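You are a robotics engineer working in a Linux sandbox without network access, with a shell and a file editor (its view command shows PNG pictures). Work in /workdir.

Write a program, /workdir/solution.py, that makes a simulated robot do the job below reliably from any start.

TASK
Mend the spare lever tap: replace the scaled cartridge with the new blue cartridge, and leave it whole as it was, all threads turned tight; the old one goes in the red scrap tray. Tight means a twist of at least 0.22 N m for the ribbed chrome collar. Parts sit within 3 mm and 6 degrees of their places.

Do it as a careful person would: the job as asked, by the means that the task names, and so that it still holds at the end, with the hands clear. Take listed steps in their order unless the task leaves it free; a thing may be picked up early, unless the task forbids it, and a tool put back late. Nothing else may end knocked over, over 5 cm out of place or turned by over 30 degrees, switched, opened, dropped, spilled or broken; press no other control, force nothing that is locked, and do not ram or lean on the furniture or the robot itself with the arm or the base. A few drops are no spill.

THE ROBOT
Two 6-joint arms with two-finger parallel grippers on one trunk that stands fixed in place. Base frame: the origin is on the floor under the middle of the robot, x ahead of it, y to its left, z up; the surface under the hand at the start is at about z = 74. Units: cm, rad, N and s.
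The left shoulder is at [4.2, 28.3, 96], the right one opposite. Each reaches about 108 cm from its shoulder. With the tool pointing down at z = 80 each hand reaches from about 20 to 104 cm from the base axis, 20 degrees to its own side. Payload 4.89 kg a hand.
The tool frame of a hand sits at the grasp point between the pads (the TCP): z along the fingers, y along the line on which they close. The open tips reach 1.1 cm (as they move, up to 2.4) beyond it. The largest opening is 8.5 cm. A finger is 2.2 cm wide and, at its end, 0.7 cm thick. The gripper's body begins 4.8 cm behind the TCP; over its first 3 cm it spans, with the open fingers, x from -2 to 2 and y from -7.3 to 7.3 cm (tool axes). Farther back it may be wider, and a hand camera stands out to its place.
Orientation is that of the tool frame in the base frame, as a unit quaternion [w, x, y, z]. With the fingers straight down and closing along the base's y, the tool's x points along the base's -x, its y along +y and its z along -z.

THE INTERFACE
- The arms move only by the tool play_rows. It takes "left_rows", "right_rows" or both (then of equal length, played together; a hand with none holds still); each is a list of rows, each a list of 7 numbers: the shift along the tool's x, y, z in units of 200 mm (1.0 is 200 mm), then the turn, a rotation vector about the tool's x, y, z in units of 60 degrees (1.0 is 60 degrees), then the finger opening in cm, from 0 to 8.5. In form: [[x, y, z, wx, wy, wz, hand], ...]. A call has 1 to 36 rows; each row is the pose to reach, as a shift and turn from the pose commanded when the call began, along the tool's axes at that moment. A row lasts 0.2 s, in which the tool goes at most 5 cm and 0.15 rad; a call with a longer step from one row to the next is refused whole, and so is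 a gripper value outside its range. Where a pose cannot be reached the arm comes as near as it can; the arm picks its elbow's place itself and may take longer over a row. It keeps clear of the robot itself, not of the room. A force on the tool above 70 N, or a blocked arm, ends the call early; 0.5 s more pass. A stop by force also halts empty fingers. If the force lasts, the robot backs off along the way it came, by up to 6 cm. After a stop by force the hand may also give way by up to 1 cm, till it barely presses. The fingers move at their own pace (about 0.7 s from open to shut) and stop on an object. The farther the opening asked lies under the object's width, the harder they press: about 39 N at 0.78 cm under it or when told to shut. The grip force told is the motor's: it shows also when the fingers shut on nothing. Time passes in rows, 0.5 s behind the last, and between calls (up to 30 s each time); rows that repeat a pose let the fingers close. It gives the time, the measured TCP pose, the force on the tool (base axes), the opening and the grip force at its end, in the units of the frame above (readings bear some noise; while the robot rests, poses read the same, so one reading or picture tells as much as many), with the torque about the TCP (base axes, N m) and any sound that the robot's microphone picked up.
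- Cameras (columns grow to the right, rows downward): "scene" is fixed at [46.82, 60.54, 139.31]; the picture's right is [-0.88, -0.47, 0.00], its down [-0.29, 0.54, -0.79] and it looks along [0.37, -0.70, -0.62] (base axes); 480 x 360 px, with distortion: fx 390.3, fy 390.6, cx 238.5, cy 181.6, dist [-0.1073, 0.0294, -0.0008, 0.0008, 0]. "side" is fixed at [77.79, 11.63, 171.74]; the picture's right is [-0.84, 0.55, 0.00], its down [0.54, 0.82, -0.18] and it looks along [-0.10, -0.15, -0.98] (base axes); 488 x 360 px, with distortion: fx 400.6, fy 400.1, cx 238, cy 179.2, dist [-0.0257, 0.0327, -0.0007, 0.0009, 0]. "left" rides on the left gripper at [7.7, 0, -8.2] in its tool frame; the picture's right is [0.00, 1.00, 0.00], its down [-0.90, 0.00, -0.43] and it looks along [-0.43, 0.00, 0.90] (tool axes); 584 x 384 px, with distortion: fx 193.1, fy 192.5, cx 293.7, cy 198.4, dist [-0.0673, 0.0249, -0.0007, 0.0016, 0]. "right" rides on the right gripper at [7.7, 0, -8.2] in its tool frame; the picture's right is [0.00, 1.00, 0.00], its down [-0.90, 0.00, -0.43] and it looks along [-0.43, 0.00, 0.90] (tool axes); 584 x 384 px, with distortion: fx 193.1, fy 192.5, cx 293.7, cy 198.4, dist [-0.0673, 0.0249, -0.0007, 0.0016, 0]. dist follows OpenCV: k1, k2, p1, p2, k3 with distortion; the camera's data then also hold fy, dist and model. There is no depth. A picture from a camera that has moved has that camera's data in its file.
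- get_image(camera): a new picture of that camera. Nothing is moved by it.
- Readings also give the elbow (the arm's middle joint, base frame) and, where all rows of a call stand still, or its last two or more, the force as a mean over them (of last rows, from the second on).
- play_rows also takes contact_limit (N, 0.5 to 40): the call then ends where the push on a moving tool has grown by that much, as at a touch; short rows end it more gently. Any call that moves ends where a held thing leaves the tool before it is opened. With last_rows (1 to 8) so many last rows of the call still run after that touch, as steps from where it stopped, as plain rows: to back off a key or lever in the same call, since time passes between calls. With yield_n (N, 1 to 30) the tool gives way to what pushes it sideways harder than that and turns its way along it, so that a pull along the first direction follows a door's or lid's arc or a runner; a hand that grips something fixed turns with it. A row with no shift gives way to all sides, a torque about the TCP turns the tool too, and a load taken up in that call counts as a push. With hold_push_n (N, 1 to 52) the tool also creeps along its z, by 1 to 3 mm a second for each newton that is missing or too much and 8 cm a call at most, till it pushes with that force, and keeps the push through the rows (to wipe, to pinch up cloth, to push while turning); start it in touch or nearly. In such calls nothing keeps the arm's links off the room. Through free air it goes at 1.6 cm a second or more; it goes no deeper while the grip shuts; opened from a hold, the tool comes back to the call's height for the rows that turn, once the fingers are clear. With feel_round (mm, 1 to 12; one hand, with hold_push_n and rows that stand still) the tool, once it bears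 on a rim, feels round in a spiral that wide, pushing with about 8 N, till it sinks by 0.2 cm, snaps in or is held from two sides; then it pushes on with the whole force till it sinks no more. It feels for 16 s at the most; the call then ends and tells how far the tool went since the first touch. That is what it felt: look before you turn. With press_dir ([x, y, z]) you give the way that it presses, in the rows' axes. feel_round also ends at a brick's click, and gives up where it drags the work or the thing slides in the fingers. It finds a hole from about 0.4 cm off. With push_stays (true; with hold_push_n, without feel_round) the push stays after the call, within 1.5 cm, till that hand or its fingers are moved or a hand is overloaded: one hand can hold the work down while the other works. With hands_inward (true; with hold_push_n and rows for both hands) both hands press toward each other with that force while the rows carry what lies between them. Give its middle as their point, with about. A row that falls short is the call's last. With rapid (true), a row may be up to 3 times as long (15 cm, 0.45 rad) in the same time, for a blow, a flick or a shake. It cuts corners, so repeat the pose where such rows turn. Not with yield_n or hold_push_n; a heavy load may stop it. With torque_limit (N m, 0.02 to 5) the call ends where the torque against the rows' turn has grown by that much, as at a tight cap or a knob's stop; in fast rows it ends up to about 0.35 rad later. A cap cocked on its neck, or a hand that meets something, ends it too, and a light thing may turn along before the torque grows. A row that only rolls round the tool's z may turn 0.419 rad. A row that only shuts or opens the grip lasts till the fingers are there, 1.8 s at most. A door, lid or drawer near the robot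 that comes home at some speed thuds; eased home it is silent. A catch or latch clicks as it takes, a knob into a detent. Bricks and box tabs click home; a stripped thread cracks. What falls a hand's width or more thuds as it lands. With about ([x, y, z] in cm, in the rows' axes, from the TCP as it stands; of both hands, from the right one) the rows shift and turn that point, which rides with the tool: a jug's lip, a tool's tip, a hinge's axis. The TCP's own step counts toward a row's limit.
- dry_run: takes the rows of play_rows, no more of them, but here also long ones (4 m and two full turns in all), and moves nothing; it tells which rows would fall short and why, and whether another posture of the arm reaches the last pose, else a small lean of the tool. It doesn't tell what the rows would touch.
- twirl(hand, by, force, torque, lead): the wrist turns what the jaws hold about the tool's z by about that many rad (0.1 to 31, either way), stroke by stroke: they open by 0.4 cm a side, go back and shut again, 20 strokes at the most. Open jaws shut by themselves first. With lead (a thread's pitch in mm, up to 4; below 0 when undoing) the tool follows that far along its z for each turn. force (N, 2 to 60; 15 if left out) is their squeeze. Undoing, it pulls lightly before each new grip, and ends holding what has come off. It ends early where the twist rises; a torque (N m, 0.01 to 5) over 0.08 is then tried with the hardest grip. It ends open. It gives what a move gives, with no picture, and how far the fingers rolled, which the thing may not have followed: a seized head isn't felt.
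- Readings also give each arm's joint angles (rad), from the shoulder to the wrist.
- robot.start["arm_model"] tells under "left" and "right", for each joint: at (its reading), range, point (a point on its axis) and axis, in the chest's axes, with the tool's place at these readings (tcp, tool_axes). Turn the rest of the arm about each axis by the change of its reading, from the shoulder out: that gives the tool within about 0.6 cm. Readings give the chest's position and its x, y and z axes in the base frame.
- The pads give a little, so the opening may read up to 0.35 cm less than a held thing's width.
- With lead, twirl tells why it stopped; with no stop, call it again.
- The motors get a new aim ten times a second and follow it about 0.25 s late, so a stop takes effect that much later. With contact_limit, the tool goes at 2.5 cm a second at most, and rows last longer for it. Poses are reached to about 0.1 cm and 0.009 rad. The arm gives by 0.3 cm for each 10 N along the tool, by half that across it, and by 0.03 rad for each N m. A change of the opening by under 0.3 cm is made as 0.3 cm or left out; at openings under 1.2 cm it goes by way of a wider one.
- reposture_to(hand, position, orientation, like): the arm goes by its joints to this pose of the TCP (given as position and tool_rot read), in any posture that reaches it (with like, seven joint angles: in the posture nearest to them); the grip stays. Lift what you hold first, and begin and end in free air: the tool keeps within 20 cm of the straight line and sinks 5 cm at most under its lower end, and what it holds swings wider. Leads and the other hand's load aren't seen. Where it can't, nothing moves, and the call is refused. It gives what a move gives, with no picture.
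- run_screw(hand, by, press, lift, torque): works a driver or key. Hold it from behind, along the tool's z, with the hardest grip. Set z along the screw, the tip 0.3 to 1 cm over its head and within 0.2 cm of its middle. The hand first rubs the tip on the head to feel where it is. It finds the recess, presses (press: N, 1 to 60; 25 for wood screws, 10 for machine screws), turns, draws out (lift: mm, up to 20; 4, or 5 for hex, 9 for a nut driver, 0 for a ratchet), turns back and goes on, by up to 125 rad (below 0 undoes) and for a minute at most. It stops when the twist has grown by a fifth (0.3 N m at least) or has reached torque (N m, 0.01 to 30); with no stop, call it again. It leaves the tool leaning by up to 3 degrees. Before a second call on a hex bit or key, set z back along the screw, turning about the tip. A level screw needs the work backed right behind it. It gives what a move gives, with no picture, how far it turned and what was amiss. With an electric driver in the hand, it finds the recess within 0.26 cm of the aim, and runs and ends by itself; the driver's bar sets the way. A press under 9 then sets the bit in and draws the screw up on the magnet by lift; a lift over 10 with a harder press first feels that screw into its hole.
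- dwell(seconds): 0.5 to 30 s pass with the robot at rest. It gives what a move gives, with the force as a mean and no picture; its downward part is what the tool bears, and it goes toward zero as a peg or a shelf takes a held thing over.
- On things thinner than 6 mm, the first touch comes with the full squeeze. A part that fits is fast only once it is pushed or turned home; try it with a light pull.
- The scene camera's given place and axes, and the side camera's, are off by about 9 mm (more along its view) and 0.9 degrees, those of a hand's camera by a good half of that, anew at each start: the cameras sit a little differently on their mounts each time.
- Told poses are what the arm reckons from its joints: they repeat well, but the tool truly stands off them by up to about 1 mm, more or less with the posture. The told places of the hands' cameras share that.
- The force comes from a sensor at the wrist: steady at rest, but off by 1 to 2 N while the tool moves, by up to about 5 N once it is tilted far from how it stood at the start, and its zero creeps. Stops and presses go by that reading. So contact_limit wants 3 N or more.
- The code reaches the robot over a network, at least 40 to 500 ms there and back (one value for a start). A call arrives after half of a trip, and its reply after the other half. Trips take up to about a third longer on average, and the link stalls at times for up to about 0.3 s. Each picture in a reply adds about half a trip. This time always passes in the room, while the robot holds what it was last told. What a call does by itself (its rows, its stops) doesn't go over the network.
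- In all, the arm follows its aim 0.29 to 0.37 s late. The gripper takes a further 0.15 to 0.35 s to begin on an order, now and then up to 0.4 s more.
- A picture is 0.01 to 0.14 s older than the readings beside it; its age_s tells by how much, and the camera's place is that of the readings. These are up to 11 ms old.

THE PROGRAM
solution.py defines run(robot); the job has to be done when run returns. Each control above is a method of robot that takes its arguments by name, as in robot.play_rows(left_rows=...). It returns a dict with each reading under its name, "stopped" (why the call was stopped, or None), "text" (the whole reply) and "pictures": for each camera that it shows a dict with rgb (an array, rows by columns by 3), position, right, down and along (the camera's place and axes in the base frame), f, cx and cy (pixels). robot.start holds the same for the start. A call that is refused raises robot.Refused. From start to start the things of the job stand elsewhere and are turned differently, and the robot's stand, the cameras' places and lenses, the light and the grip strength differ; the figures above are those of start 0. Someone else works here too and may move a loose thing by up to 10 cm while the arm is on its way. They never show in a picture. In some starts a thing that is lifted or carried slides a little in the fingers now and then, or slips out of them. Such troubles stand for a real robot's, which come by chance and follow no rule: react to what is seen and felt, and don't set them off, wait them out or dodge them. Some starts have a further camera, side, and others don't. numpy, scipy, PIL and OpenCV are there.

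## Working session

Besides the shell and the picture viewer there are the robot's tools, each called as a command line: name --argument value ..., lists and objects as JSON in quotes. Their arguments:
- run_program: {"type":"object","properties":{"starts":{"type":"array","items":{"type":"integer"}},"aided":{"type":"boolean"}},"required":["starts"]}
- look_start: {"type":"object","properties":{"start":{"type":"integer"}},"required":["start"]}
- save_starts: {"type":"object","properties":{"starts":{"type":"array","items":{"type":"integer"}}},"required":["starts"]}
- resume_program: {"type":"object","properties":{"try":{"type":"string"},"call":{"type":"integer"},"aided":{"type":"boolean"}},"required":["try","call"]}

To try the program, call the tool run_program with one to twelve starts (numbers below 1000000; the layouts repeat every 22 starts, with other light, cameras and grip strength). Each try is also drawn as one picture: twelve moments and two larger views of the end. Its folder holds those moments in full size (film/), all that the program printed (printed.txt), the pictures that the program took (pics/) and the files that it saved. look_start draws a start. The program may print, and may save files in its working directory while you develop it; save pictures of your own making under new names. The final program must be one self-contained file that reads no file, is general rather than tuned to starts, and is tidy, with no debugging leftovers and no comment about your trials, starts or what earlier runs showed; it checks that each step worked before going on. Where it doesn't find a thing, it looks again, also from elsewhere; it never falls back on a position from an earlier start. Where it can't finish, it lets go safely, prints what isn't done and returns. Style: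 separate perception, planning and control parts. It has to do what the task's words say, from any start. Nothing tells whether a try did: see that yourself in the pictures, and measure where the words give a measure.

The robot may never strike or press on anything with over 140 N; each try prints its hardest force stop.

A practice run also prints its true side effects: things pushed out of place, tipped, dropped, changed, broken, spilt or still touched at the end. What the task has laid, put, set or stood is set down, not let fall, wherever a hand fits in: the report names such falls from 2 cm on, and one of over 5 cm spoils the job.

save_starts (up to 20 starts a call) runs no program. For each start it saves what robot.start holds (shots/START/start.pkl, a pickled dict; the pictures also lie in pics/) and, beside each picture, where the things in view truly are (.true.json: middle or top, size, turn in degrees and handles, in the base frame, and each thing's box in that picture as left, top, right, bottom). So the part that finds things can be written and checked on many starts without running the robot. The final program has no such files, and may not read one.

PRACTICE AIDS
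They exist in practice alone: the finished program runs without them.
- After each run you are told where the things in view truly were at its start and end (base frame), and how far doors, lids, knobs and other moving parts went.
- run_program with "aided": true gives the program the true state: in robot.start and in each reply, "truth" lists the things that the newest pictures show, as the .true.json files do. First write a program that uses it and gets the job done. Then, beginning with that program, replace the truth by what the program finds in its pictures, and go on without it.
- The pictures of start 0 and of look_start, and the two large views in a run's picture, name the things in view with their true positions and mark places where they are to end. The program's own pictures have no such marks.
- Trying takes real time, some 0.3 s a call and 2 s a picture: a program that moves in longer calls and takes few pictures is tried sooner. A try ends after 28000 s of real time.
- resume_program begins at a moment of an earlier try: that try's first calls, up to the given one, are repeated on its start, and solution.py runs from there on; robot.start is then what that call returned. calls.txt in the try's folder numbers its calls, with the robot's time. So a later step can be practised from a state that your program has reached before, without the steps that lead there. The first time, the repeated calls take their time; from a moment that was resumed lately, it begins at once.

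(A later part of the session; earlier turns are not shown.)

```bash
cd /workdir && cat src/b_view.py src/b_bench.py
```

```text
# ============================================================================
# Perception
# ============================================================================

class View:
    """One picture with the place and the lens of its camera.

    Colours are kept as logarithms: lightness, red against green and blue against green.
    """

    def __init__(self, picture, mount=np.eye(4), white=(0.0, 0.0)):
        axes = np.column_stack([picture["right"], picture["down"], picture["along"]])
        self.told = pose(picture["position"], Rotation.from_matrix(axes).as_rotvec())
        self.camera = self.told @ mount
        self.focal = np.array([picture["f"], picture.get("fy", picture["f"])])
        self.centre = np.array([picture["cx"], picture["cy"]])
        self.dist = np.array(picture.get("dist", np.zeros(5)), float)
        self.rgb = cv2.GaussianBlur(np.asarray(picture["rgb"], np.float32), (0, 0), 0.6) + 12
        red, green, blue = np.log(self.rgb).transpose(2, 0, 1)
        self.colour = np.dstack([(red + green + blue) / 3, red - green - white[0], blue - green - white[1]])
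        self.colour = self.colour.astype(np.float32)
        self.size = np.array(self.rgb.shape[1::-1])
        self.hidden = np.zeros(self.rgb.shape[:2], np.float32)

    @property
    def eye(self):
        return self.camera[:3, 3]

    def project(self, points, camera=None):
        """Pixels of points in the base frame; far outside the picture for those that it cannot show."""
        camera = self.camera if camera is None else camera
        local = (np.asarray(points, float) - camera[:3, 3]) @ camera[:3, :3]
        depth = np.maximum(local[..., 2], 1e-3)
        x, y = local[..., 0] / depth, local[..., 1] / depth
        k1, k2, p1, p2, k3 = self.dist
        widest = 1.2 * np.sum((self.size / 2 / self.focal) ** 2)
        r2 = np.minimum(x * x + y * y, widest)
        radial = 1 + r2 * (k1 + r2 * (k2 + r2 * k3))
        near = r2 < widest
        u = x * radial + near * (2 * p1 * x * y + p2 * (r2 + 2 * x * x))
        v = y * radial + near * (2 * p2 * x * y + p1 * (r2 + 2 * y * y))
        return np.stack([u, v], -1) * self.focal + self.centre

    def rays(self, pixels):
        """Unit directions in the base frame along which the pixels look."""
        pixels = np.asarray(pixels, float)
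        matrix = np.array([[self.focal[0], 0, self.centre[0]], [0, self.focal[1], self.centre[1]], [0, 0, 1]])
        flat = cv2.undistortPoints(pixels.reshape(-1, 1, 2), matrix, self.dist).reshape(-1, 2)
        local = np.column_stack([flat, np.ones(len(flat))])
        return unit(local @ self.camera[:3, :3].T).reshape(*pixels.shape[:-1], 3)

    def at_height(self, pixels, z):
        rays = self.rays(pixels)
        return self.eye + rays * ((z - self.eye[2]) / np.minimum(rays[..., 2], -1e-3))[..., None]

    def cover(self, corners):
        """Mask of the pixels that a convex thing with these corners covers."""
        pairs = np.array(list(itertools.combinations(corners[::max(1, len(corners) // 32)], 2)))
        points = (pairs[:, :1] + np.linspace(0, 1, 7)[:, None] * (pairs[:, 1:] - pairs[:, :1])).reshape(-1, 3)
        points = points[(points - self.eye) @ self.camera[:3, 2] > 0.5]
        mask = np.zeros(self.hidden.shape, np.uint8)
        if len(points):
            cv2.fillConvexPoly(mask, cv2.convexHull(np.round(self.project(points)).astype(np.int32)), 1)
        return mask > 0

    def hide_hand(self, tool, opening):
        half, tip = opening / 2, finger_reach(opening)
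        pad = [(1.15, half, tip), (1.15, half + 0.8, tip), (1.15, half, tip - 3.8), (1.15, half + 1.3, tip - 2.4)]
        link = [(1.4, half, tip - 3.8), (1.4, half + 1.5, tip - 3.1), (2.0, half - 0.1, tip - 4.8),
                (1.4, half + 3.0, tip - 4.2), (2.0, 0.6, -7.5), (1.5, 6.8, -7.5)]
        for corners, side in itertools.product((pad, link), (-1, 1)):
            self.hidden[self.cover(apply(tool, [(s * x, side * y, z) for x, y, z in corners for s in (-1, 1)]))] = 1
        self.hidden[self.cover(apply(tool, list(itertools.product((-2, 2), (-4, 4), (-4.8, -9)))))] = 1

    def shows(self, pixels):
        """Whether the pixels lie in the picture and clear of the fingers."""
        inside = np.all((pixels > 2) & (pixels < self.size - 3), -1)
        return inside & (sample(self.hidden, pixels) < 0.5)


def hide_solids(view, solids):
    for solid in solids:
        view.hidden[view.cover(solid.corners())] = 1


def sample(image, pixels):
    """Values of an image between its pixels."""
    pixels = np.asarray(pixels)
    flat = np.clip(pixels.reshape(-1, 2), -10, 5000).astype(np.float32)
    grid = np.resize(flat, (max(1, -(-len(flat) // 512)), 512, 2)) if len(flat) else np.zeros((1, 512, 2), np.float32)
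    values = cv2.remap(image, grid, None, cv2.INTER_LINEAR, borderMode=cv2.BORDER_REPLICATE)
    return values.reshape(-1, *image.shape[2:])[:len(flat)].reshape(*pixels.shape[:-1], *image.shape[2:])


def grid_on(T, low, high, step):
    """Points of a rectangle in the x-y plane of a frame, as an array of rows (x) by columns (y)."""
    x, y = (np.arange(a, b + step / 2, step) for a, b in zip(low, high))
    local = np.stack([*np.meshgrid(x, y, indexing="ij"), np.zeros((len(x), len(y)))], -1)
    return apply(T, local)


def ramp(value, low, high):
    return np.clip((value - low) / (high - low), 0, 1)


def colour_map(view, points):
    """Colours at points in the base frame, and where the picture shows them."""
    pixels = view.project(points)
    return sample(view.colour, pixels), view.shows(pixels)


def greenness(colour):
    return ramp(-np.hypot(colour[..., 1] - BOARD_TINT[0], colour[..., 2] - BOARD_TINT[1]), -0.1, -0.04)


def redness(colour):
    return ramp(colour[..., 1] - np.abs(colour[..., 2]), 0.1, 0.45)


def blueness(colour):
    return ramp(colour[..., 2] - 0.5 * colour[..., 1], 0.28, 0.58)


def tan(colour):
    return ramp(-colour[..., 2], 0.06, 0.15) * (1 - redness(colour) * (colour[..., 1] > 0.4))


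def table_tint(view):
    """Tint of the white table top in a picture, which is the camera's colour cast."""
    colour, seen = colour_map(view, grid_on(shift(z=TABLE_Z), (40, -50), (115, 50), 1.0))
    colour = colour[seen & (colour[..., 0] < np.log(245))]
    return np.median(colour[colour[:, 0] > np.percentile(colour[:, 0], 60), 1:], 0)


def best_rectangle(view, feature, frame, reach, half, band, step, yaws):
    """Pose at which a rectangle is best filled with a feature that its surroundings lack, and the contrast."""
    best = (-np.inf, None)
    inner, outer = (tuple(2 * int(round((h + extra) / step)) + 1 for h in half[::-1]) for extra in (0, band))
    for yaw in yaws:
        points = grid_on(frame @ turn(z=yaw), (-reach, -reach), (reach, reach), step)
        colour, seen = colour_map(view, points)
        value = (seen * (feature(colour) - 0.5)).astype(np.float32)
        inside, both = (cv2.boxFilter(value, -1, size, normalize=False, borderType=cv2.BORDER_CONSTANT)
                        for size in (inner, outer))
        score = inside / np.prod(inner) - (both - inside) / (np.prod(outer) - np.prod(inner))
        index = np.unravel_index(np.argmax(score), score.shape)
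        if score[index] > best[0]:
            best = float(score[index]), placed(frame @ turn(z=yaw), points[index])
    return best[1], best[0]


def find_board(view):
    """Pose of the green board's middle, up to a half turn, or None."""
    frame = shift(75, 0, BOARD_Z)
    board, _ = best_rectangle(view, greenness, frame, 75, BOARD_HALF, 3, 0.75, rad(np.arange(0, 180, 4)))
    board, contrast = best_rectangle(view, greenness, board, 40, BOARD_HALF, 2, 0.25, rad(np.arange(-3, 3.1, 0.5)))
    return board if contrast > 0.5 else None


def board_edges(view, board, reach):
    """Points along the board's four edges, their outward normals and the pixels at which the green ends."""
    points, normals = [], []
    for axis, sign in itertools.product((0, 1), (-1, 1)):
        for along in np.arange(1.5, 2 * BOARD_HALF[1 - axis] - 1, 1.0) - BOARD_HALF[1 - axis]:
            normals.append(np.roll([sign, 0], axis).tolist() + [0])
            points.append(np.roll([sign * BOARD_HALF[axis], along], axis).tolist() + [0])
    points, normals = np.array(points), np.array(normals, float)
    pixels, across = outline_in(view, apply(board, points), np.cross(UP, normals) @ board[:3, :3].T)
    outward = view.project(apply(board, points + 0.1 * normals)) - pixels
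    across *= np.sign(np.sum(across * outward, 1))[:, None]
    steps = np.arange(-reach - 4, reach + 4.1, 0.25)
    lines = pixels[:, None] + steps[:, None] * across[:, None]
    colour = sample(view.colour, lines)
    inside, outside = colour[:, :6].mean(1), colour[:, -6:].mean(1)
    light = np.exp(colour[..., 0])
    share = (light - np.exp(inside[:, :1])) / np.maximum(np.exp(outside[:, :1]) - np.exp(inside[:, :1]), 1)
    good = view.shows(lines).all(1) & (greenness(inside) > 0.6) & (np.abs(outside[:, 1:]).max(1) < 0.06)
    good &= (outside[:, 0] > inside[:, 0] + 0.15) & (share.min(1) > -0.25) & (share.max(1) < 1.3)
    where = steps[-1] + 0.125 - 0.25 * np.clip(share, 0, 1).sum(1)
    return points[good], across[good], (pixels + where[:, None] * across)[good]


def outline_in(view, points, tangents):
    """Pixels of points on an outline and the outline's normals in the picture."""
    pixels = view.project(points)
    along = view.project(points + 0.01 * tangents) - pixels
    along /= np.maximum(np.linalg.norm(along, axis=-1, keepdims=True), 1e-9)
    return pixels, along[..., ::-1] * (1, -1)


def find_dots(view, frame, reach, feature, radius):
    """Middles of the whole round dots of a colour that lie in a frame's x-y plane, near its origin."""
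    step = radius / 8
    points = grid_on(frame, (-reach, -reach), (reach, reach), step)
    colour, seen = colour_map(view, points)
    value = feature(colour).astype(np.float32)
    offsets = np.hypot(*np.mgrid[-14:15, -14:15]) / 8
    disc, around = offsets < 0.8, (offsets > 1.35) & (offsets < 1.7)
    score = cv2.filter2D(value, -1, (disc / disc.sum() - 2 * around / around.sum()).astype(np.float32))
    dots = []
    for i, j in np.argwhere((score == ndimage.maximum_filter(score, 17)) & (score > 0.55)):
        window = slice(i - 14, i + 15), slice(j - 14, j + 15)
        if value[window].shape != offsets.shape or not seen[window][offsets < 1.5].all():
            continue
        weight = value[window] * (offsets < 1.5)
        spots = points[window].reshape(-1, 3)
        middle = np.average(spots, 0, weight.ravel())
        spread = np.sqrt(np.linalg.eigvalsh(np.cov(spots[:, :2].T, aweights=weight.ravel()))) * 2 / radius
        if 0.82 < spread[0] and spread[1] < min(1.3, 1.2 * spread[0]):
            dots.append(middle)
    return dots


def plate_dots(view, tap, reach):
    """The plate's dots near their expected places, as pairs of a point in the tap's frame and a pixel."""
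    pairs = []
    for point, feature in zip(PLATE_DOTS, (redness, blueness)):
        expected = tap @ shift(*point)
        dots = find_dots(view, expected, reach + 2 * DOT_RADIUS, feature, DOT_RADIUS)
        if dots:
            pairs.append((point, view.project(min(dots, key=lambda dot: np.linalg.norm(dot - expected[:3, 3])))))
    return pairs


def tap_between(red, blue, height):
    """The tap's pose from the places of its plate's dots."""
    return pose((*(red + blue)[:2] / 2, height), (0, 0, np.arctan2(*(blue - red)[1::-1]) - np.pi / 2))


def find_tap(views, board):
    """Pose of the tap, from a red and a blue dot at the right distance anywhere on the board, or None."""
    level = board @ shift(z=PLATE_DOTS[0, 2])
    reds, blues = (np.array([dot for view in views for dot in find_dots(view, level, 24, feature, DOT_RADIUS)])
                   for feature in (redness, blueness))
    best = 0, None
    for red, blue in itertools.product(reds, blues):
        if abs(np.linalg.norm(blue - red) - 2 * PLATE_DOTS[1, 1]) < 0.5:
            alike = [dots[np.linalg.norm(dots - dot, axis=1) < 0.7] for dots, dot in ((reds, red), (blues, blue))]
            support = len(alike[0]) * len(alike[1])
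            if support > best[0]:
                best = support, tap_between(*(np.median(dots, 0) for dots in alike), board[2, 3])
    return best[1]


def follow_tap(view, tap):
    """The tap's pose from one picture, if it is within a centimetre of where it was; else None."""
    expected = apply(tap, PLATE_DOTS)
    dots = np.array([view.at_height(pixel, expected[0, 2]) for _, pixel in plate_dots(view, tap, 1.2)])
    if len(dots) == 2 and abs(np.linalg.norm(dots[1] - dots[0]) - 2 * PLATE_DOTS[1, 1]) < 0.25:
        return tap_between(*dots, tap[2, 3])
    if len(dots):
        return tap if np.linalg.norm(expected - dots[:, None], axis=2).min() < 0.3 else None
    around = expected[:, None] + circle((0, 0, 0), 1.6 * DOT_RADIUS)[0]
    return None if view.shows(view.project(around)).all(1).any() else tap


def find_tray(view, near, reach):
    """Pose of the red tray around a pose, or None. Its outline is the rim, or the foot of the walls that show."""
    half, level = np.add(TRAY_HALF, 0.2), placed(near, (*near[:2, 3], BOARD_Z + TRAY_RIM / 2))
    tray, _ = best_rectangle(view, redness, level, reach + 9, half, 1.5, 0.4, rad(np.arange(-90, 90, 6)))
    tray = raised(tray, -TRAY_RIM / 2)
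    rim, outward = rounded(np.multiply(TRAY_HALF, [(1, 1), (-1, 1), (-1, -1), (1, -1)]).tolist(), 0.8, 0.5)
    for span, band in ((2.0, 0.6), (0.5, 0.3), (0.15, 0.2)):
        shows_wall = np.sum((apply(inverse(tray), view.eye)[:2] - rim) * outward, 1, keepdims=True) > 0
        sides = np.array([np.hstack([rim + (offset - 0.2 * shows_wall) * outward, np.where(shows_wall, 0.2, TRAY_RIM)])
                          for offset in (-band, band)])
        steps = np.linspace(-span, span, 13)
        trials = tray @ motion_matrices([(x, y, 0, 0, 0, yaw / 12) for x in steps for y in steps for yaw in steps[::2]])
        colour, seen = colour_map(view, np.array([apply(T, sides) for T in trials]))
        contrasts = np.mean(-np.diff(redness(colour), axis=1)[:, 0] * seen.all(1), 1)
        tray = trials[np.argmax(contrasts)]
    return tray if contrasts.max() > 0.35 else None


def find_ring(view, board):
    """Pose of the tan ring on the board, or None."""
    ring, contrast = best_rectangle(view, tan, raised(board, RING[2]), 32, (2.2, 2.2), 1, 0.25, [0])
    return raised(ring, -RING[2]) if contrast > 0.2 else None


def calibrate(views, mount, board, tap, reach):
    """Fit the camera's true place on the hand, the board and the tap to pictures from several sides.

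    Returns these three poses and the mean miss of the plate's dots in pixels.
    """
    edges = [board_edges(view, board, reach) for view in views]
    dots = [plate_dots(view, tap, 0.2 * reach + 0.4) if tap is not None else [] for view in views]

    def unpack(p):
        moved = board @ pose(p[6:9], (0, 0, p[9]))
        return (mount @ pose(p[:3], p[3:6]), moved,
                None if tap is None else tap @ pose((p[10], p[11], moved[2, 3] - tap[2, 3]), (0, 0, p[12])))

    def dot_misses(p):
        new_mount, _, new_tap = unpack(p)
        return np.ravel([view.project(apply(new_tap, point), view.told @ new_mount) - pixel
                         for view, pairs in zip(views, dots) for point, pixel in pairs])

    def misses(p):
        new_mount, new_board, _ = unpack(p)
        terms = [new_mount[:3, 3] / 2, rotvec_of(new_mount) / 0.04, 0.01 * p[10:],
                 [(new_board[2, 3] - BOARD_Z) / 0.02], 3 * dot_misses(p)]
        for view, (points, across, pixels) in zip(views, edges):
            outward = np.sign(points) * (np.abs(points) >= (*BOARD_HALF, 1))
            eye = apply(inverse(new_board), view.eye)
            slope = np.sum(outward * (eye - points), 1) / eye[2]
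            flank = outward * (slope * np.where(slope > 0, 0.8, 0.18))[:, None]
            miss = view.project(apply(new_board, points + flank), view.told @ new_mount) - pixels
            terms.append(0.3 * np.sum(miss * across, 1))
        return np.concatenate(terms)

    p = least_squares(misses, np.zeros(13), loss="soft_l1", f_scale=0.3).x
    for view in views:
        view.camera = view.told @ unpack(p)[0]
    return (*unpack(p), dot_misses(p))
```

```bash
cd /workdir && cat src/b_shape.py src/b_find.py
```

```text
def rounded(corners, radius, spacing):
    """Points and outward normals along a closed counter-clockwise polygon whose corners are rounded.

    A corner may carry its own radius as a third number.
    """
    arcs = []
    for before, corner, after in zip([corners[-1], *corners], corners, [*corners[1:], corners[0]]):
        size = corner[2] if len(corner) > 2 else radius
        a, b = unit(np.subtract(corner[:2], before[:2])), unit(np.subtract(after[:2], corner[:2]))
        bend = np.arctan2(a[0] * b[1] - a[1] * b[0], a @ b)
        angles = np.arctan2(-a[0], a[1]) + np.linspace(0, bend, 2 + int(abs(bend) * max(7, size / spacing)))
        fan = np.column_stack([np.cos(angles), np.sin(angles)])
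        start = corner[:2] - a * size * np.tan(abs(bend) / 2)
        arcs.append((start + np.sign(bend) * size * (fan - fan[0]), fan))
    points, normals = [], []
    for (arc, fan), (following, _) in zip(arcs, arcs[1:] + arcs[:1]):
        count = int(np.linalg.norm(following[0] - arc[-1]) / spacing)
        points += [arc, np.linspace(arc[-1], following[0], count + 2)[1:-1]]
        normals += [fan, np.tile(fan[-1], (count, 1))]
    return np.vstack(points), np.vstack(normals)


class Turned:
    """A body of revolution about z, from its counter-clockwise profile in radius and height."""

    def __init__(self, profile):
        flat, normal = rounded(profile, 0.05, 0.12)
        keep = flat[:, 0] > 0.1
        angles = np.linspace(0, 2 * np.pi, 97, endpoint=False)[:, None]
        self.points, self.normals = (
            np.dstack(np.broadcast_arrays(v[:, 0] * np.cos(angles), v[:, 0] * np.sin(angles), v[:, 1]))
            for v in (flat[keep], normal[keep]))
        section = np.zeros((400, 200), np.uint8)
        for side in (1, -1):
            cv2.fillPoly(section, [np.round((flat * (side, 1) + 0.4) * 50).astype(np.int32)], 1)
        self.section = cv2.erode(section, np.ones((5, 5), np.uint8)) > 0

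    def holds(self, points):
        r = np.minimum(np.hypot(points[..., 0], points[..., 1]) + 0.4, 3.9)
        z = np.clip(points[..., 2] + 0.4, 0, 7.9)
        return self.section[(z * 50 + 0.5).astype(int), (r * 50 + 0.5).astype(int)]


class Bar:
    """A bar with rounded edges that runs from one (x, z) to another and tapers by `taper` on one flank."""

    def __init__(self, start, end, half, taper=0.0, edge=0.1):
        dx, dz = np.subtract(end, start)
        T = pose((start[0], 0, start[1]), (0, np.arctan2(dx, dz), 0))
        self.frame, self.half, self.length, self.taper = inverse(T), np.array(half), np.hypot(dx, dz), taper
        x, y = half
        section, around = rounded([(x, -y), (x, y), (-x, y), (-x, -y)], edge, 0.15)
        side, normal = rounded([(-1, 0), (0, 0), (0, self.length), (-1, self.length)], edge, 0.15)
        keep = (side[:, 0] > -min(half)) & (normal[:, 0] >= -1e-6)
        side, normal = side[keep], normal[keep]
        flat = section[:, None] + np.maximum(side[:, :1], -edge) * around[:, None]
        flat = flat * (1 + np.minimum(side[:, :1] + edge, 0) / min(half))
        flat[..., 0] += (flat[..., 0] > 0) * taper * (1 - side[:, 1] / self.length)
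        self.points = apply(T, np.dstack([flat, np.broadcast_to(side[:, 1], flat.shape[:2])]))
        self.normals = np.dstack([normal[:, :1] * around[:, None], np.broadcast_to(normal[:, 1], flat.shape[:2])])
        self.normals = self.normals @ T[:3, :3].T

    def holds(self, points):
        x, y, z = np.moveaxis(apply(self.frame, points), -1, 0)
        thick, wide = self.half - 0.05
        return ((-thick < x) & (x < thick + self.taper * (1 - z / self.length)) & (np.abs(y) < wide)
                & (0.05 < z) & (z < self.length - 0.05))


def circle(middle, radius, face=1):
    """A circle on an up-facing or down-facing face: its points, their outward directions and the face's normal."""
    angles = np.linspace(0, 2 * np.pi, max(16, int(radius * 40)), endpoint=False)
    out = np.column_stack([np.cos(angles), np.sin(angles), 0 * angles])
    return np.array(middle) + radius * out, out, np.tile(face * UP, (len(out), 1))


def stroke(start, end, face=1):
    """A straight line on such a face."""
    along = np.subtract(end, start)
    points = np.linspace(start, end, int(np.linalg.norm(along) / 0.08))
    return points, np.tile(unit(np.cross(along, UP)), (len(points), 1)), np.tile(face * UP, (len(points), 1))


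def zero_line(body, values):
    """Points at which a function over a body's surface passes zero, with the normals and the line's tangents."""
    found = []
    slopes, spans = np.gradient(values), np.gradient(body.points, axis=(0, 1))
    for di, dj in ((1, 0), (0, 1)):
        i, j = np.nonzero((values * np.roll(values, (-di, -dj), (0, 1)))[:, :-1] < 0)
        here, there = (i, j), ((i + di) % len(values), j + dj)
        share = (values[here] / (values[here] - values[there]))[:, None]
        tangents = spans[0][here] * slopes[1][here][:, None] - spans[1][here] * slopes[0][here][:, None]
        found.append((body.points[here] * (1 - share) + body.points[there] * share, body.normals[here], tangents))
    return [np.vstack(field) for field in zip(*found)]


HORIZON = -0.15


def mirrored_rise(normals, back, up=UP):
    """How steeply the line of sight rises after a mirror; `back` points to the eye."""
    return 2 * np.sum(normals * back, -1) * (normals @ up) - back @ up


class Shape:
    """A part as the camera sees it: its surface, and the lines that show on its faces."""

    def __init__(self, bodies, marks, is_chrome=False):
        self.bodies, self.is_chrome = bodies, is_chrome
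        points = np.vstack([body.points.reshape(-1, 3) for body in bodies])
        normals = np.vstack([body.normals.reshape(-1, 3) for body in bodies])
        areas = np.concatenate([np.linalg.norm(np.cross(*np.gradient(body.points, axis=(0, 1))), axis=-1).ravel()
                                for body in bodies])
        bare = ~self.holds(points)
        self.points, self.normals = points[bare], normals[bare]
        self.marks = [np.vstack(field) for field in zip(*marks)]
        order = np.random.default_rng(0).permutation(bare.sum())
        total = np.cumsum(areas[bare][order])
        patches = order[np.searchsorted(total, (np.arange(320) + 0.5) / 320 * total[-1])]
        self.patches, self.patch_normals = self.points[patches], self.normals[patches]

    def holds(self, points):
        return np.any([body.holds(points) for body in self.bodies], 0)

    def in_sight(self, points, eye):
        """Whether the part itself leaves the points visible from an eye, all in its frame."""
        steps = 0.15 * 1.2 ** np.arange(23)
        return ~self.holds(points[:, None] + steps[:, None] * unit(eye - points)[:, None]).any(1)

    def outline(self, view, T):
        """Points in the part's frame at which its picture has edges, their pixels and the edges' normals.

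        Chrome that lies on the bench melts into it where it mirrors it, so there its edge is the mirrored horizon.
        """
        eye = apply(inverse(T), view.eye)
        facing = np.abs(np.sum(self.normals * unit(eye - self.points), 1))
        lies_low = self.is_chrome and T[2, 3] < BOARD_Z + 5.5
        rim = np.flatnonzero(facing < 0.1 * (not lies_low))
        rim = rim[np.argsort(facing[rim])]
        marks, outward, faces = self.marks
        bright = mirrored_rise(faces, unit(eye - marks), T[2, :3]) > (HORIZON if lies_low else -2)
        lines = [(marks[bright], faces[bright], np.cross(UP, outward[bright]))]
        lines += [zero_line(body, mirrored_rise(body.normals, unit(eye - body.points), T[2, :3]) - HORIZON)
                  for body in self.bodies * int(lies_low)]
        points, normals, tangents = (np.vstack(field) for field in zip(*lines))
        shown = np.sum(normals * unit(eye - points), 1) > 0.15
        points = np.vstack([self.points[rim], points[shown]])
        tangents = unit(np.vstack([np.cross(self.normals[rim], eye - self.points[rim]), tangents[shown]]) + 1e-12)
        visible = self.in_sight(points, eye)
        pixels, across = outline_in(view, apply(T, points[visible]), tangents[visible] @ T[:3, :3].T)
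        _, first = np.unique(np.round(pixels / 2) @ (1, 4096), return_index=True)
        return points[visible][first], pixels[first], across[first]


def make_shapes():
    cartridge = Shape(
        [Turned([(0, 0), (1.74, 0, 0.14), (1.74, 3.43, 0.14), (1.285, 3.43), (1.285, 4.61), (0, 4.61)]),
         Bar((0, 4.4), (0, 6.42), (0.45, 0.45), edge=0.08)],
        [circle((0, 0, 3.43), 1.3), circle((0, 0, 4.61), 1.27), *(circle(dot, 0.31) for dot in NECK_DOTS)])
    collar = Shape(
        [Turned([(2.15, 0), (2.47, 0), (2.47, 1.0, 1.0), (2.38, 2.3, 1.0), (2.02, 2.72, 0.8), (1.48, 2.92, 0.2),
                 (1.36, 2.92), (1.36, 2.06), (2.15, 2.06)])],
        [circle((0, 0, 2.92), 1.36), circle((0, 0, 0), 2.15, -1), circle((0, 0, 0), 2.45, -1)], True)
    socket = [(0.5, 0.5, 0), (-0.5, 0.5, 0), (-0.5, -0.5, 0), (0.5, -0.5, 0)]
    lever = Shape(
        [Turned([(0, 0), (2.05, 0), (2.05, 2.28, 0.88), (1.0, 2.97, 1.5), (0, 3.07)]),
         Bar((1.0, 2.18), (3.4, 2.62), (0.19, 0.865), 0.3), Bar((3.3, 2.6), (8.75, 2.89), (0.19, 0.865), 0.25)],
        [stroke((8.58, -0.715, 3.08), (8.58, 0.715, 3.08)), circle((0, 0, 0), 2.03, -1),
         *(stroke(a, b, -1) for a, b in zip(socket, socket[1:] + socket[:1])),
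         *(stroke((x0, y, z0), (x1, y, z1)) for y in (-0.715, 0.715)
           for x0, z0, x1, z1 in ((2.0, 2.57, 3.3, 2.79), (3.3, 2.79, 8.58, 3.08)))], True)
    return {OLD: cartridge, NEW: cartridge, COLLAR: collar, LEVER: lever}


SHAPES = make_shapes()


def edges_near(view, pixels, across, reach):
    """Offsets and strengths (0 to 1) of the edges that cross short lines through the pixels."""
    steps = np.arange(-reach - 1, reach + 1.1, 0.5)
    along = across[:, ::-1] * (1, -1)
    lines = pixels[:, None] + steps[:, None] * across[:, None]
    profile = sum(sample(view.rgb, lines + side * along[:, None]) for side in (-1.2, 0, 1.2)) / 3
    change = profile[:, 2:] - profile[:, :-2]
    level = profile[:, 1:-1].mean(-1)
    grey = change.mean(-1)
    size = np.sqrt(grey ** 2 + 2 * np.sum((change - grey[..., None]) ** 2, -1))
    before, middle, after = size[:, :-2], size[:, 1:-1], size[:, 2:]
    offsets = steps[2:-2] + 0.25 * (before - after) / np.minimum(before - 2 * middle + after, -1e-6)
    contrast = np.maximum(middle - 1.5, 0) / level[:, 1:-1]
    strengths = (middle > before) & (middle >= after)
    return np.clip(offsets, -reach - 1, reach + 1), strengths * contrast ** 2 / (contrast ** 2 + 0.05 ** 2)


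def agreement(offsets, strengths, width):
    """For each line: the edge's offset as the near edges make it likely, and the trust in it."""
    weights = strengths * np.exp(-0.5 * (offsets / width) ** 2)
    total = weights.sum(1)
    return np.sum(weights * offsets, 1) / np.maximum(total, 1e-9), total / (total + 0.25)


def moved(T, frame, motion):
    """A pose after a shift and a turn that are given in another frame."""
    return frame @ pose(motion[:3], motion[3:]) @ inverse(frame) @ T


def open_outline(shape, view, T, solids):
    """The stretches of a part's outline that neither the hand nor other things hide."""
    points, pixels, across = shape.outline(view, T)
    points = apply(T, points)
    keep = view.shows(pixels - 1.5 * across) & view.shows(pixels + 1.5 * across)
    sight = points[:, None] + (0.1 * 1.35 ** np.arange(17))[:, None] * unit(view.eye - points)[:, None]
    for solid in solids:
        keep &= solid.distance(sight).min(1) > 0
    return points[keep], pixels[keep], across[keep]


def pixel_motion(view, points, frame):
    """How the pixels of points move with each shift along and each turn about a frame's axes."""
    pixels = view.project(points)
    return np.stack([(view.project(apply(moved(np.eye(4), frame, 1e-4 * motion), points)) - pixels) / 1e-4
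                     for motion in np.eye(6)], -1)


def refine(shape, views, T, frame, spread, solids=(), widths=(1.7, 1.2, 0.9, 0.7, 0.7)):
    """Lay a part's outline on the edges in the pictures.

    `spread` tells how far it may have shifted along and turned about the axes of `frame`.
    Returns the pose and the share of the outline that the pictures bear out.
    """
    motion, stiffness, share = np.zeros(6), np.diag(1 / np.square(spread)), 0.0
    for width in widths:
        slopes, offsets, strengths = [], [], []
        for view in views:
            points, pixels, across = open_outline(shape, view, moved(T, frame, motion), solids)
            slopes.append(np.einsum("ni,nik->nk", across, pixel_motion(view, points, frame @ shift(*motion[:3]))))
            for store, values in zip((offsets, strengths), edges_near(view, pixels, across, np.ceil(2.5 * width))):
                store.append(values)
        slopes, offsets, strengths = np.vstack(slopes), np.vstack(offsets), np.vstack(strengths)
        if len(slopes) < 20:
            return T, 0.0
        step = np.zeros(6)
        for _ in range(5):
            rest, trust = agreement(offsets - (slopes @ step)[:, None], strengths, width)
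            weighted = slopes.T * (0.4 * trust)
            step += np.linalg.solve(weighted @ slopes + stiffness, weighted @ rest - stiffness @ (motion + step))
        motion += step
        share = np.max(strengths * np.exp(-0.5 * ((offsets - (slopes @ step)[:, None]) / 0.7) ** 2), 1).mean()
    return moved(T, frame, motion), float(share)
SURE = 0.38


def edge_field(view, blur):
    """For each pixel, the direction of the edges about it as a vector at twice their angle, at most 1 long."""
    light = np.log(view.rgb)
    right, down = (cv2.Sobel(light, cv2.CV_32F, *order, scale=1 / 8) for order in ((1, 0), (0, 1)))
    field = np.dstack([(right ** 2 - down ** 2).sum(2), 2 * (right * down).sum(2), (right ** 2 + down ** 2).sum(2)])
    field = cv2.GaussianBlur(field, (0, 0), 0.7)
    return cv2.GaussianBlur(field[..., :2] / (field[..., 2:] + 0.06 ** 2), (0, 0), blur)


def outline_scores(shape, view, field, T, frame, motions, solids):
    """How well a picture's edges bear out a part's outline after each of many small motions."""
    points, _, across = open_outline(shape, view, T, solids)
    if len(points) < 20:
        return np.zeros(len(motions))
    keep = np.random.default_rng(0).permutation(len(points))[:110]
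    steps, (x, y) = frame @ motion_matrices(motions) @ inverse(frame), across[keep].T
    values = sample(field, view.project(points[keep] @ steps[:, :3, :3].transpose(0, 2, 1) + steps[:, None, :3, 3]))
    return np.mean(values[..., 0] * (x * x - y * y) + values[..., 1] * 2 * x * y, 1)


def spin_by_dots(shape, views, T):
    """A cartridge's pose turned about its axis till its two dots match."""
    angles = rad(np.arange(0, 360, 3))
    patch = np.vstack([circle((0, 0, 0), 0.17)[0][::2], [(0, 0, 0)]])
    scores = np.zeros(len(angles))
    for view, (dot, feature) in itertools.product(views, zip(NECK_DOTS, (redness, blueness))):
        points = np.array([apply(turn(z=angle), dot + patch) for angle in angles])
        colour, seen = colour_map(view, apply(T, points))
        seen &= shape.in_sight(points.reshape(-1, 3), apply(inverse(T), view.eye)).reshape(seen.shape)
        scores += np.mean(seen * (feature(colour) - 0.15), 1) / len(views)
    scores = ndimage.gaussian_filter1d(scores, 1.5, mode="wrap")
    return T @ turn(z=angles[np.argmax(scores)])


def best_motions(scores, motions, spacing, count):
    """The best scoring motions that lie at least `spacing` apart."""
    chosen = []
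    for _ in range(count):
        chosen.append(motions[np.argmax(scores)])
        scores = np.where(np.abs((motions - chosen[-1]) / spacing).max(1) < 1, -np.inf, scores)
    return chosen


def find_held(name, view, tool, expected, solids):
    """Pose of a part between the jaws, which may have slid and swung there, and the share of its outline seen."""
    shape = SHAPES[name]
    steady = refine(shape, [view], expected, tool, (0.03, 0.04, 0.03, 0.004, 0.004, 0.02), solids, (1.0, 0.7, 0.7))
    motions = np.array([(x, 0, z, 0, swing, 0) for x in np.arange(-1.2, 1.21, 0.12)
                        for z in np.arange(-0.6, 2.2, 0.12) for swing in np.arange(-0.24, 0.25, 0.04)])
    scores = outline_scores(shape, view, edge_field(view, 0.8), expected, tool, motions, solids)
    trials = [np.zeros(6)] + best_motions(scores, motions, (0.25, 1, 0.25, 1, 0.06, 1), 5)
    slid = max((refine(shape, [view], moved(expected, tool, motion), tool, (0.3, 0.05, 0.3, 0.015, 0.06, 0.06), solids)
                for motion in trials), key=lambda fit: fit[1])
    return slid if slid[1] > steady[1] + 0.04 else steady


def follow_part(name, view, bench):
    """Pose of a part that stands or lies about where it was, and the share of its outline seen."""
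    shape, T, solids = SHAPES[name], bench.parts[name], bench.solids(("floor", "leaflet", name))
    pivot = placed(np.eye(4), apply(T, MIDDLE[name]))
    is_round = name != LEVER and abs(T[2, 2]) > 0.8
    lean = 0.1 if is_round and name != COLLAR else 0.015
    spots = np.arange(-1.2, 1.3, 0.15)
    motions = np.array([(x, y, 0, 0, 0, yaw) for x in spots for y in spots
                        for yaw in ((0,) if is_round else np.arange(-0.24, 0.25, 0.04))])
    scores = outline_scores(shape, view, edge_field(view, 1.0), T, pivot, motions, solids)
    fits = [refine(shape, [view], moved(T, pivot, motion), pivot, (0.3, 0.3, 0.03, lean, lean, 0.1), solids)
            for motion in [np.zeros(6)] + best_motions(scores, motions, (0.4, 0.4, 1, 1, 1, 0.1), 2)]
    T, share = max(fits, key=lambda fit: fit[1])
    return fit_spin(shape, [view], T, solids) if name in (OLD, NEW) else (T, share)


def fit_spin(shape, views, T, solids):
    """Fit a cartridge once more after turning it to match its dots."""
    T = spin_by_dots(shape, views, T)
    return refine(shape, views, T, T, (0.2, 0.2, 0.05, 0.04, 0.04, 0.1), solids, (1.2, 0.9, 0.7))


def fit_seated(name, views, bench, T):
    """Fit the height and the turn of a part that sits on the tap's axis; returns its pose and the share seen."""
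    shape, solids = SHAPES[name], bench.solids(("floor", "leaflet", name))
    lowest = max(bench.seat(name)[2, 3] - 0.16 - T[2, 3], -2.4)
    motions = np.array([(0, 0, z, 0, 0, yaw) for z in np.arange(lowest, 0.81, 0.08)
                        for yaw in (np.arange(-0.3, 0.31, 0.03) if name == LEVER else (0,))])
    scores = sum(outline_scores(shape, view, edge_field(view, 0.8), T, T, motions, solids) for view in views)
    starts = [moved(T, T, motion) for motion in best_motions(scores, motions, (1, 1, 0.25, 1, 1, 0.1), 3)]
    if name in (OLD, NEW):
        starts = [spin_by_dots(shape, views, start) for start in starts]
    return max((refine(shape, views, start, start, (0.05, 0.05, 0.15, 0.02, 0.02, 0.1), solids, (1.2, 0.9, 0.7, 0.7))
                for start in starts), key=lambda fit: fit[1])


def find_on_tap(name, views, bench):
    """Pose of a part that sits, hangs or leans on the tap's top, or None."""
    solids, fields = bench.solids(("floor", "leaflet", name)), [edge_field(view, 1.2) for view in views]
    snapped = [found for rise in (0.3, 1.9, 3.5) for yaw in np.arange(24 if name == LEVER else 1) * np.pi / 12
               for found in snap_to_edges(name, views, fields, bench.seat(name) @ pose(rise * UP, yaw * UP), solids,
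                                          name != LEVER)]
    fits = [refine(SHAPES[name], views, T, T, (0.3, 0.3, 0.3, 0.1, 0.1, 0.15), solids)
            for _, T in sorted(snapped, key=lambda found: -found[0])[:6]]
    T, share = max(fits, key=lambda fit: fit[1])
    if name in (OLD, NEW):
        T, share = fit_spin(SHAPES[name], views, T, solids)
    return T if share > 0.52 else None


def smooth_level(light, region):
    """Lightness that a plain region would have all over, were nothing lying on it."""
    light, region = light[::4, ::4], region[::4, ::4]
    weight = region.astype(np.float32)
    level = np.full_like(light, np.median(light[region]) if region.any() else 0)
    for tolerance in (0.35, 0.2, 0.15):
        weight = (region * np.exp(-((light - level) / tolerance) ** 2) + 1e-6).astype(np.float32)
        level = cv2.GaussianBlur(light * weight, (0, 0), 6) / cv2.GaussianBlur(weight, (0, 0), 6)
    return level


def signs_of(name, view, bench):
    """For each pixel, how far it speaks for (1) or against (-1) a part: for its own colour, and for grey."""
    rows, columns = view.hidden.shape
    colour = cv2.GaussianBlur(view.colour, (0, 0), 0.8)
    board = view.cover(Solid(bench.board, (*np.negative(BOARD_HALF), -0.1), (*BOARD_HALF, 0)).corners())
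    table = ~view.cover(Solid(bench.board, (*np.negative(BOARD_HALF), -1.1), (*BOARD_HALF, 0)).corners(0.2))
    plate = view.cover(Solid(bench.tap, *PLATE).corners(0.15))
    tray = view.cover(Solid(bench.tray, (*np.negative(TRAY_HALF), 0), (*TRAY_HALF, TRAY_RIM)).corners(0.2))
    unknown = view.hidden > 0
    unlike = {NEW: ("leaflet", "tap", "ring"), OLD: ("leaflet",)}.get(name, ())
    for solid in bench.solids(("floor", "plate", "tray", name, *unlike)):
        unknown |= view.cover(solid.corners(0.15))

    def off(tint):
        return ramp(np.hypot(colour[..., 1] - tint[0], colour[..., 2] - tint[1]), 0.05, 0.11)

    def stands_out(region, low, high):
        level = cv2.resize(smooth_level(colour[..., 0], region & ~unknown), (columns, rows))
        return ramp(np.abs(colour[..., 0] - level), low, high)

    grey = np.where(board, np.maximum(off(BOARD_TINT), stands_out(board & ~plate & ~tray, 0.35, 0.65)), 0.5)
    grey = np.where(table, stands_out(table, 0.12, 0.35), grey)
    grey = np.where(plate, np.minimum(off(PLATE_TINT), off(BOARD_TINT)), np.where(tray, off(BOARD_TINT), grey))
    grey = grey * (1 - redness(colour)) * (1 - blueness(colour)) * (1 - tan(colour))
    own = {NEW: blueness(colour), OLD: tan(colour)}.get(name, grey)
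    return [np.where(unknown, 0, 2 * sign - 1).astype(np.float32) for sign in (own, own if name == OLD else grey)]


def cover_scores(name, views, signs, poses):
    """How well the part at each of many poses covers the pixels that speak for it."""
    shape = SHAPES[name]
    points = np.einsum("nij,kj->nki", poses[:, :3, :3], shape.patches) + poses[:, None, :3, 3]
    normals = np.einsum("nij,kj->nki", poses[:, :3, :3], shape.patch_normals)
    total = 0
    for view, (own, grey) in zip(views, signs):
        back = unit(view.eye - points)
        facing = np.maximum(np.sum(normals * back, -1), 0)
        pixels = view.project(points)
        value = sample(own, pixels)
        if name == NEW:
            value = np.where(shape.patches[:, 2] > 3.5, 0.4 * sample(grey, pixels), value)
        elif name != OLD:
            value = np.where(mirrored_rise(normals, back) < HORIZON, 0.35 * value + 0.25, value)
        total = total + 4 * np.mean(facing * value * np.all((pixels > 0) & (pixels < view.size), -1), 1)
    return total / len(views)


def likely_places(views, signs, bench, near, reach):
    """Points on the bench or the spout over which the pictures hold most signs of a part, best first."""
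    flat = grid_on(shift(*near[:2]), (-reach, -reach), (reach, reach), 0.6)
    flat[..., 2] = bench.floor(flat)
    on_spout = within(bench.tap, flat, (2, -2), (12, 2))
    places = []
    for points, allowed in ((flat, bench.on_board(flat, -16)), (flat * (1, 1, 0) + (0, 0, BOARD_Z + SPOUT[1][2]), on_spout)):
        value = np.mean([sample(np.maximum(own, 0), view.project(points + 2.2 * UP))
                         for view, (own, _) in zip(views, signs)], 0)
        value = cv2.GaussianBlur(value.astype(np.float32), (0, 0), 2.5) * allowed
        peaks = (value == ndimage.maximum_filter(value, 7)) & (value > 0.12)
        places += zip(value[peaks], points[peaks])
    return [point for _, point in sorted(places, key=lambda place: -place[0])]


def rough_poses(name, views, signs, place):
    """The best covering poses of a part around a place, for each way in which it may lie."""
    rng = np.random.default_rng(1)
    found = []
    for rest in RESTS[name]:
        rest = shift(*-apply(rest, MIDDLE[name])[:2]) @ rest
        is_round = name != LEVER and abs(rest[2, 2]) > 0.9
        yaws = [0] if is_round else np.arange(20) * np.pi / 10
        backs = (0, 2.5, 5) if name == LEVER else (0,)
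        starts = np.array([pose(place + (x, y, 0), (0, 0, yaw)) @ shift(-back) @ rest for yaw in yaws
                           for back in backs for x, y in itertools.product((-1, 0, 1), repeat=2)])
        scores = cover_scores(name, views, signs, starts)
        for _ in range(1 if is_round else 4 if name == COLLAR else 2):
            T = starts[np.argmax(scores)]
            scores[np.einsum("nij,ij->n", starts[:, :3, :3], T[:3, :3]) > 2] = -np.inf
            pivot, motion = placed(np.eye(4), apply(T, MIDDLE[name])), np.zeros(6)
            for size in (1.0, 0.7, 0.5, 0.3):
                motions = motion + size * rng.normal(size=(50, 6)) * (0.7, 0.7, 0, 0, 0, 0.15)
                values = cover_scores(name, views, signs, pivot @ motion_matrices(motions) @ inverse(pivot) @ T)
                motion = motions[np.argsort(-values)[:6]].mean(0)
            found.append((values.max(), moved(T, pivot, motion)))
    return found


def snap_to_edges(name, views, fields, T, solids, may_lean=True):
    """Search near a rough pose, level and leaning, for the poses that the edges bear out best, with their scores."""
    is_round = name != LEVER and abs(T[2, 2]) > 0.9
    middle = apply(T, MIDDLE[name])
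    pivot = pose(middle, (0, 0, np.arctan2(T[1, 0], T[0, 0]) if name == LEVER else np.arctan2(T[1, 2], T[0, 2])))
    leans = [(0, 0), (0, 0.35), (0, -0.35)]
    if is_round or name == LEVER:
        leans = [(0, 0)] + [(0.38 * np.cos(a), (0.38 if is_round else 0.2) * np.sin(a)) for a in np.arange(6) * np.pi / 3]
    spots = np.arange(-1.2, 1.3, 0.3)
    motions = np.array([(x, y, z, 0, 0, yaw) for x in spots for y in spots for z in (-0.6, 0, 0.5, 1.0)
                        for yaw in ((0,) if is_round else (-0.08, 0, 0.08) if name == LEVER else (-0.2, 0, 0.2))])
    found = []
    for lean in leans if may_lean else leans[:1]:
        leaning = moved(T, pivot, (0, 0, 0, *lean, 0))
        scores = np.mean([outline_scores(SHAPES[name], view, field, leaning, pivot, motions, solids)
                          for view, field in zip(views, fields)], 0) - 0.02 * np.abs(motions[:, 2])
        found.append((scores.max() + 0.02 * (lean == (0, 0)), moved(leaning, pivot, motions[np.argmax(scores)])))
    return found


def on_its_handle(T, bench):
    """A fallen lever's pose, pitched about its hub till its handle rests on what lies under it."""
    pivot = pose(apply(T, MIDDLE[LEVER]), np.arctan2(T[1, 0], T[0, 0]) * UP)
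    handle = SHAPES[LEVER].patches[SHAPES[LEVER].patches[:, 0] > 3]
    for pitch in np.arange(0.3, -0.4, -0.02):
        pitched = moved(T, pivot, (0, 0, 0, 0, pitch, 0))
        points = apply(pitched, handle)
        if np.all(points[:, 2] > bench.floor(points)):
            break
    return pitched


def settle_on(name, views, bench, T):
    """Fits of a loose part from a rough pose, as it is and laid flat, each with the share of its outline seen."""
    shape, solids = SHAPES[name], bench.solids(("floor", "leaflet", name))
    pivot = pose(apply(T, MIDDLE[name]), np.arctan2(T[1, 0], T[0, 0]) * UP)
    fits = [refine(shape, views, T, pivot, (0.4, 0.4, 0.4 if len(views) > 1 else 0.1, 0.12, 0.12, 0.15), solids)]
    for rest in RESTS[name]:
        up = T[:3, :3] @ rest[2, :3]
        if name != LEVER and abs(rest[2, 2]) < 0.5:
            up = unit(UP - T[2, 2] * T[:3, 2] + 1e-9)
        if up[2] > 0.88:
            flat = pivot @ pose((0, 0, 0), pivot[:3, :3].T @ -lean_of(up)) @ inverse(pivot) @ T
            flat[2, 3] = bench.floor(pivot[:3, 3]) + rest[2, 3]
            roll = pitch = 0.08 if name in (OLD, NEW) and rest is RESTS[name][0] else 0.008
            if name == LEVER and rest is not RESTS[name][0]:
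                flat, pitch = on_its_handle(flat, bench), 0.05
            fits.append(refine(shape, views, flat, pivot, (0.6, 0.6, 0.05, roll, pitch, 0.15), solids))
    return [fit_spin(shape, views, T, solids) for T, _ in fits] if name in (OLD, NEW) else fits


def find_loose(name, views, bench, near, reach):
    """Search the pictures for a part that lies about; returns its pose and the share of its outline seen."""
    signs = [signs_of(name, view, bench) for view in views]
    fields = [edge_field(view, 1.2) for view in views]
    solids = bench.solids(("floor", "leaflet", name))
    rough = [found for place in likely_places(views, signs, bench, near, reach)[:4]
             for found in rough_poses(name, views, signs, place)]
    rough.sort(key=lambda found: -found[0])
    snapped = []
    for cover, start in rough[:12]:
        if cover > 0.4 * rough[0][0] - 0.05:
            level, *leaning = snap_to_edges(name, views, fields, start, solids)
            snapped += [(score + 0.1 * cover, T) for score, T in (level, max(leaning, key=lambda found: found[0]))]
    best = -np.inf, None, 0.0
    for _, start in sorted(snapped, key=lambda found: -found[0])[:8]:
        for is_flat, (T, share) in enumerate(settle_on(name, views, bench, start)):
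            score = share + 0.2 * cover_scores(name, views, signs, T[None])[0] + 0.06 * is_flat
            best = max(best, (score, T, share), key=lambda found: found[0])
    return best[1:]
```

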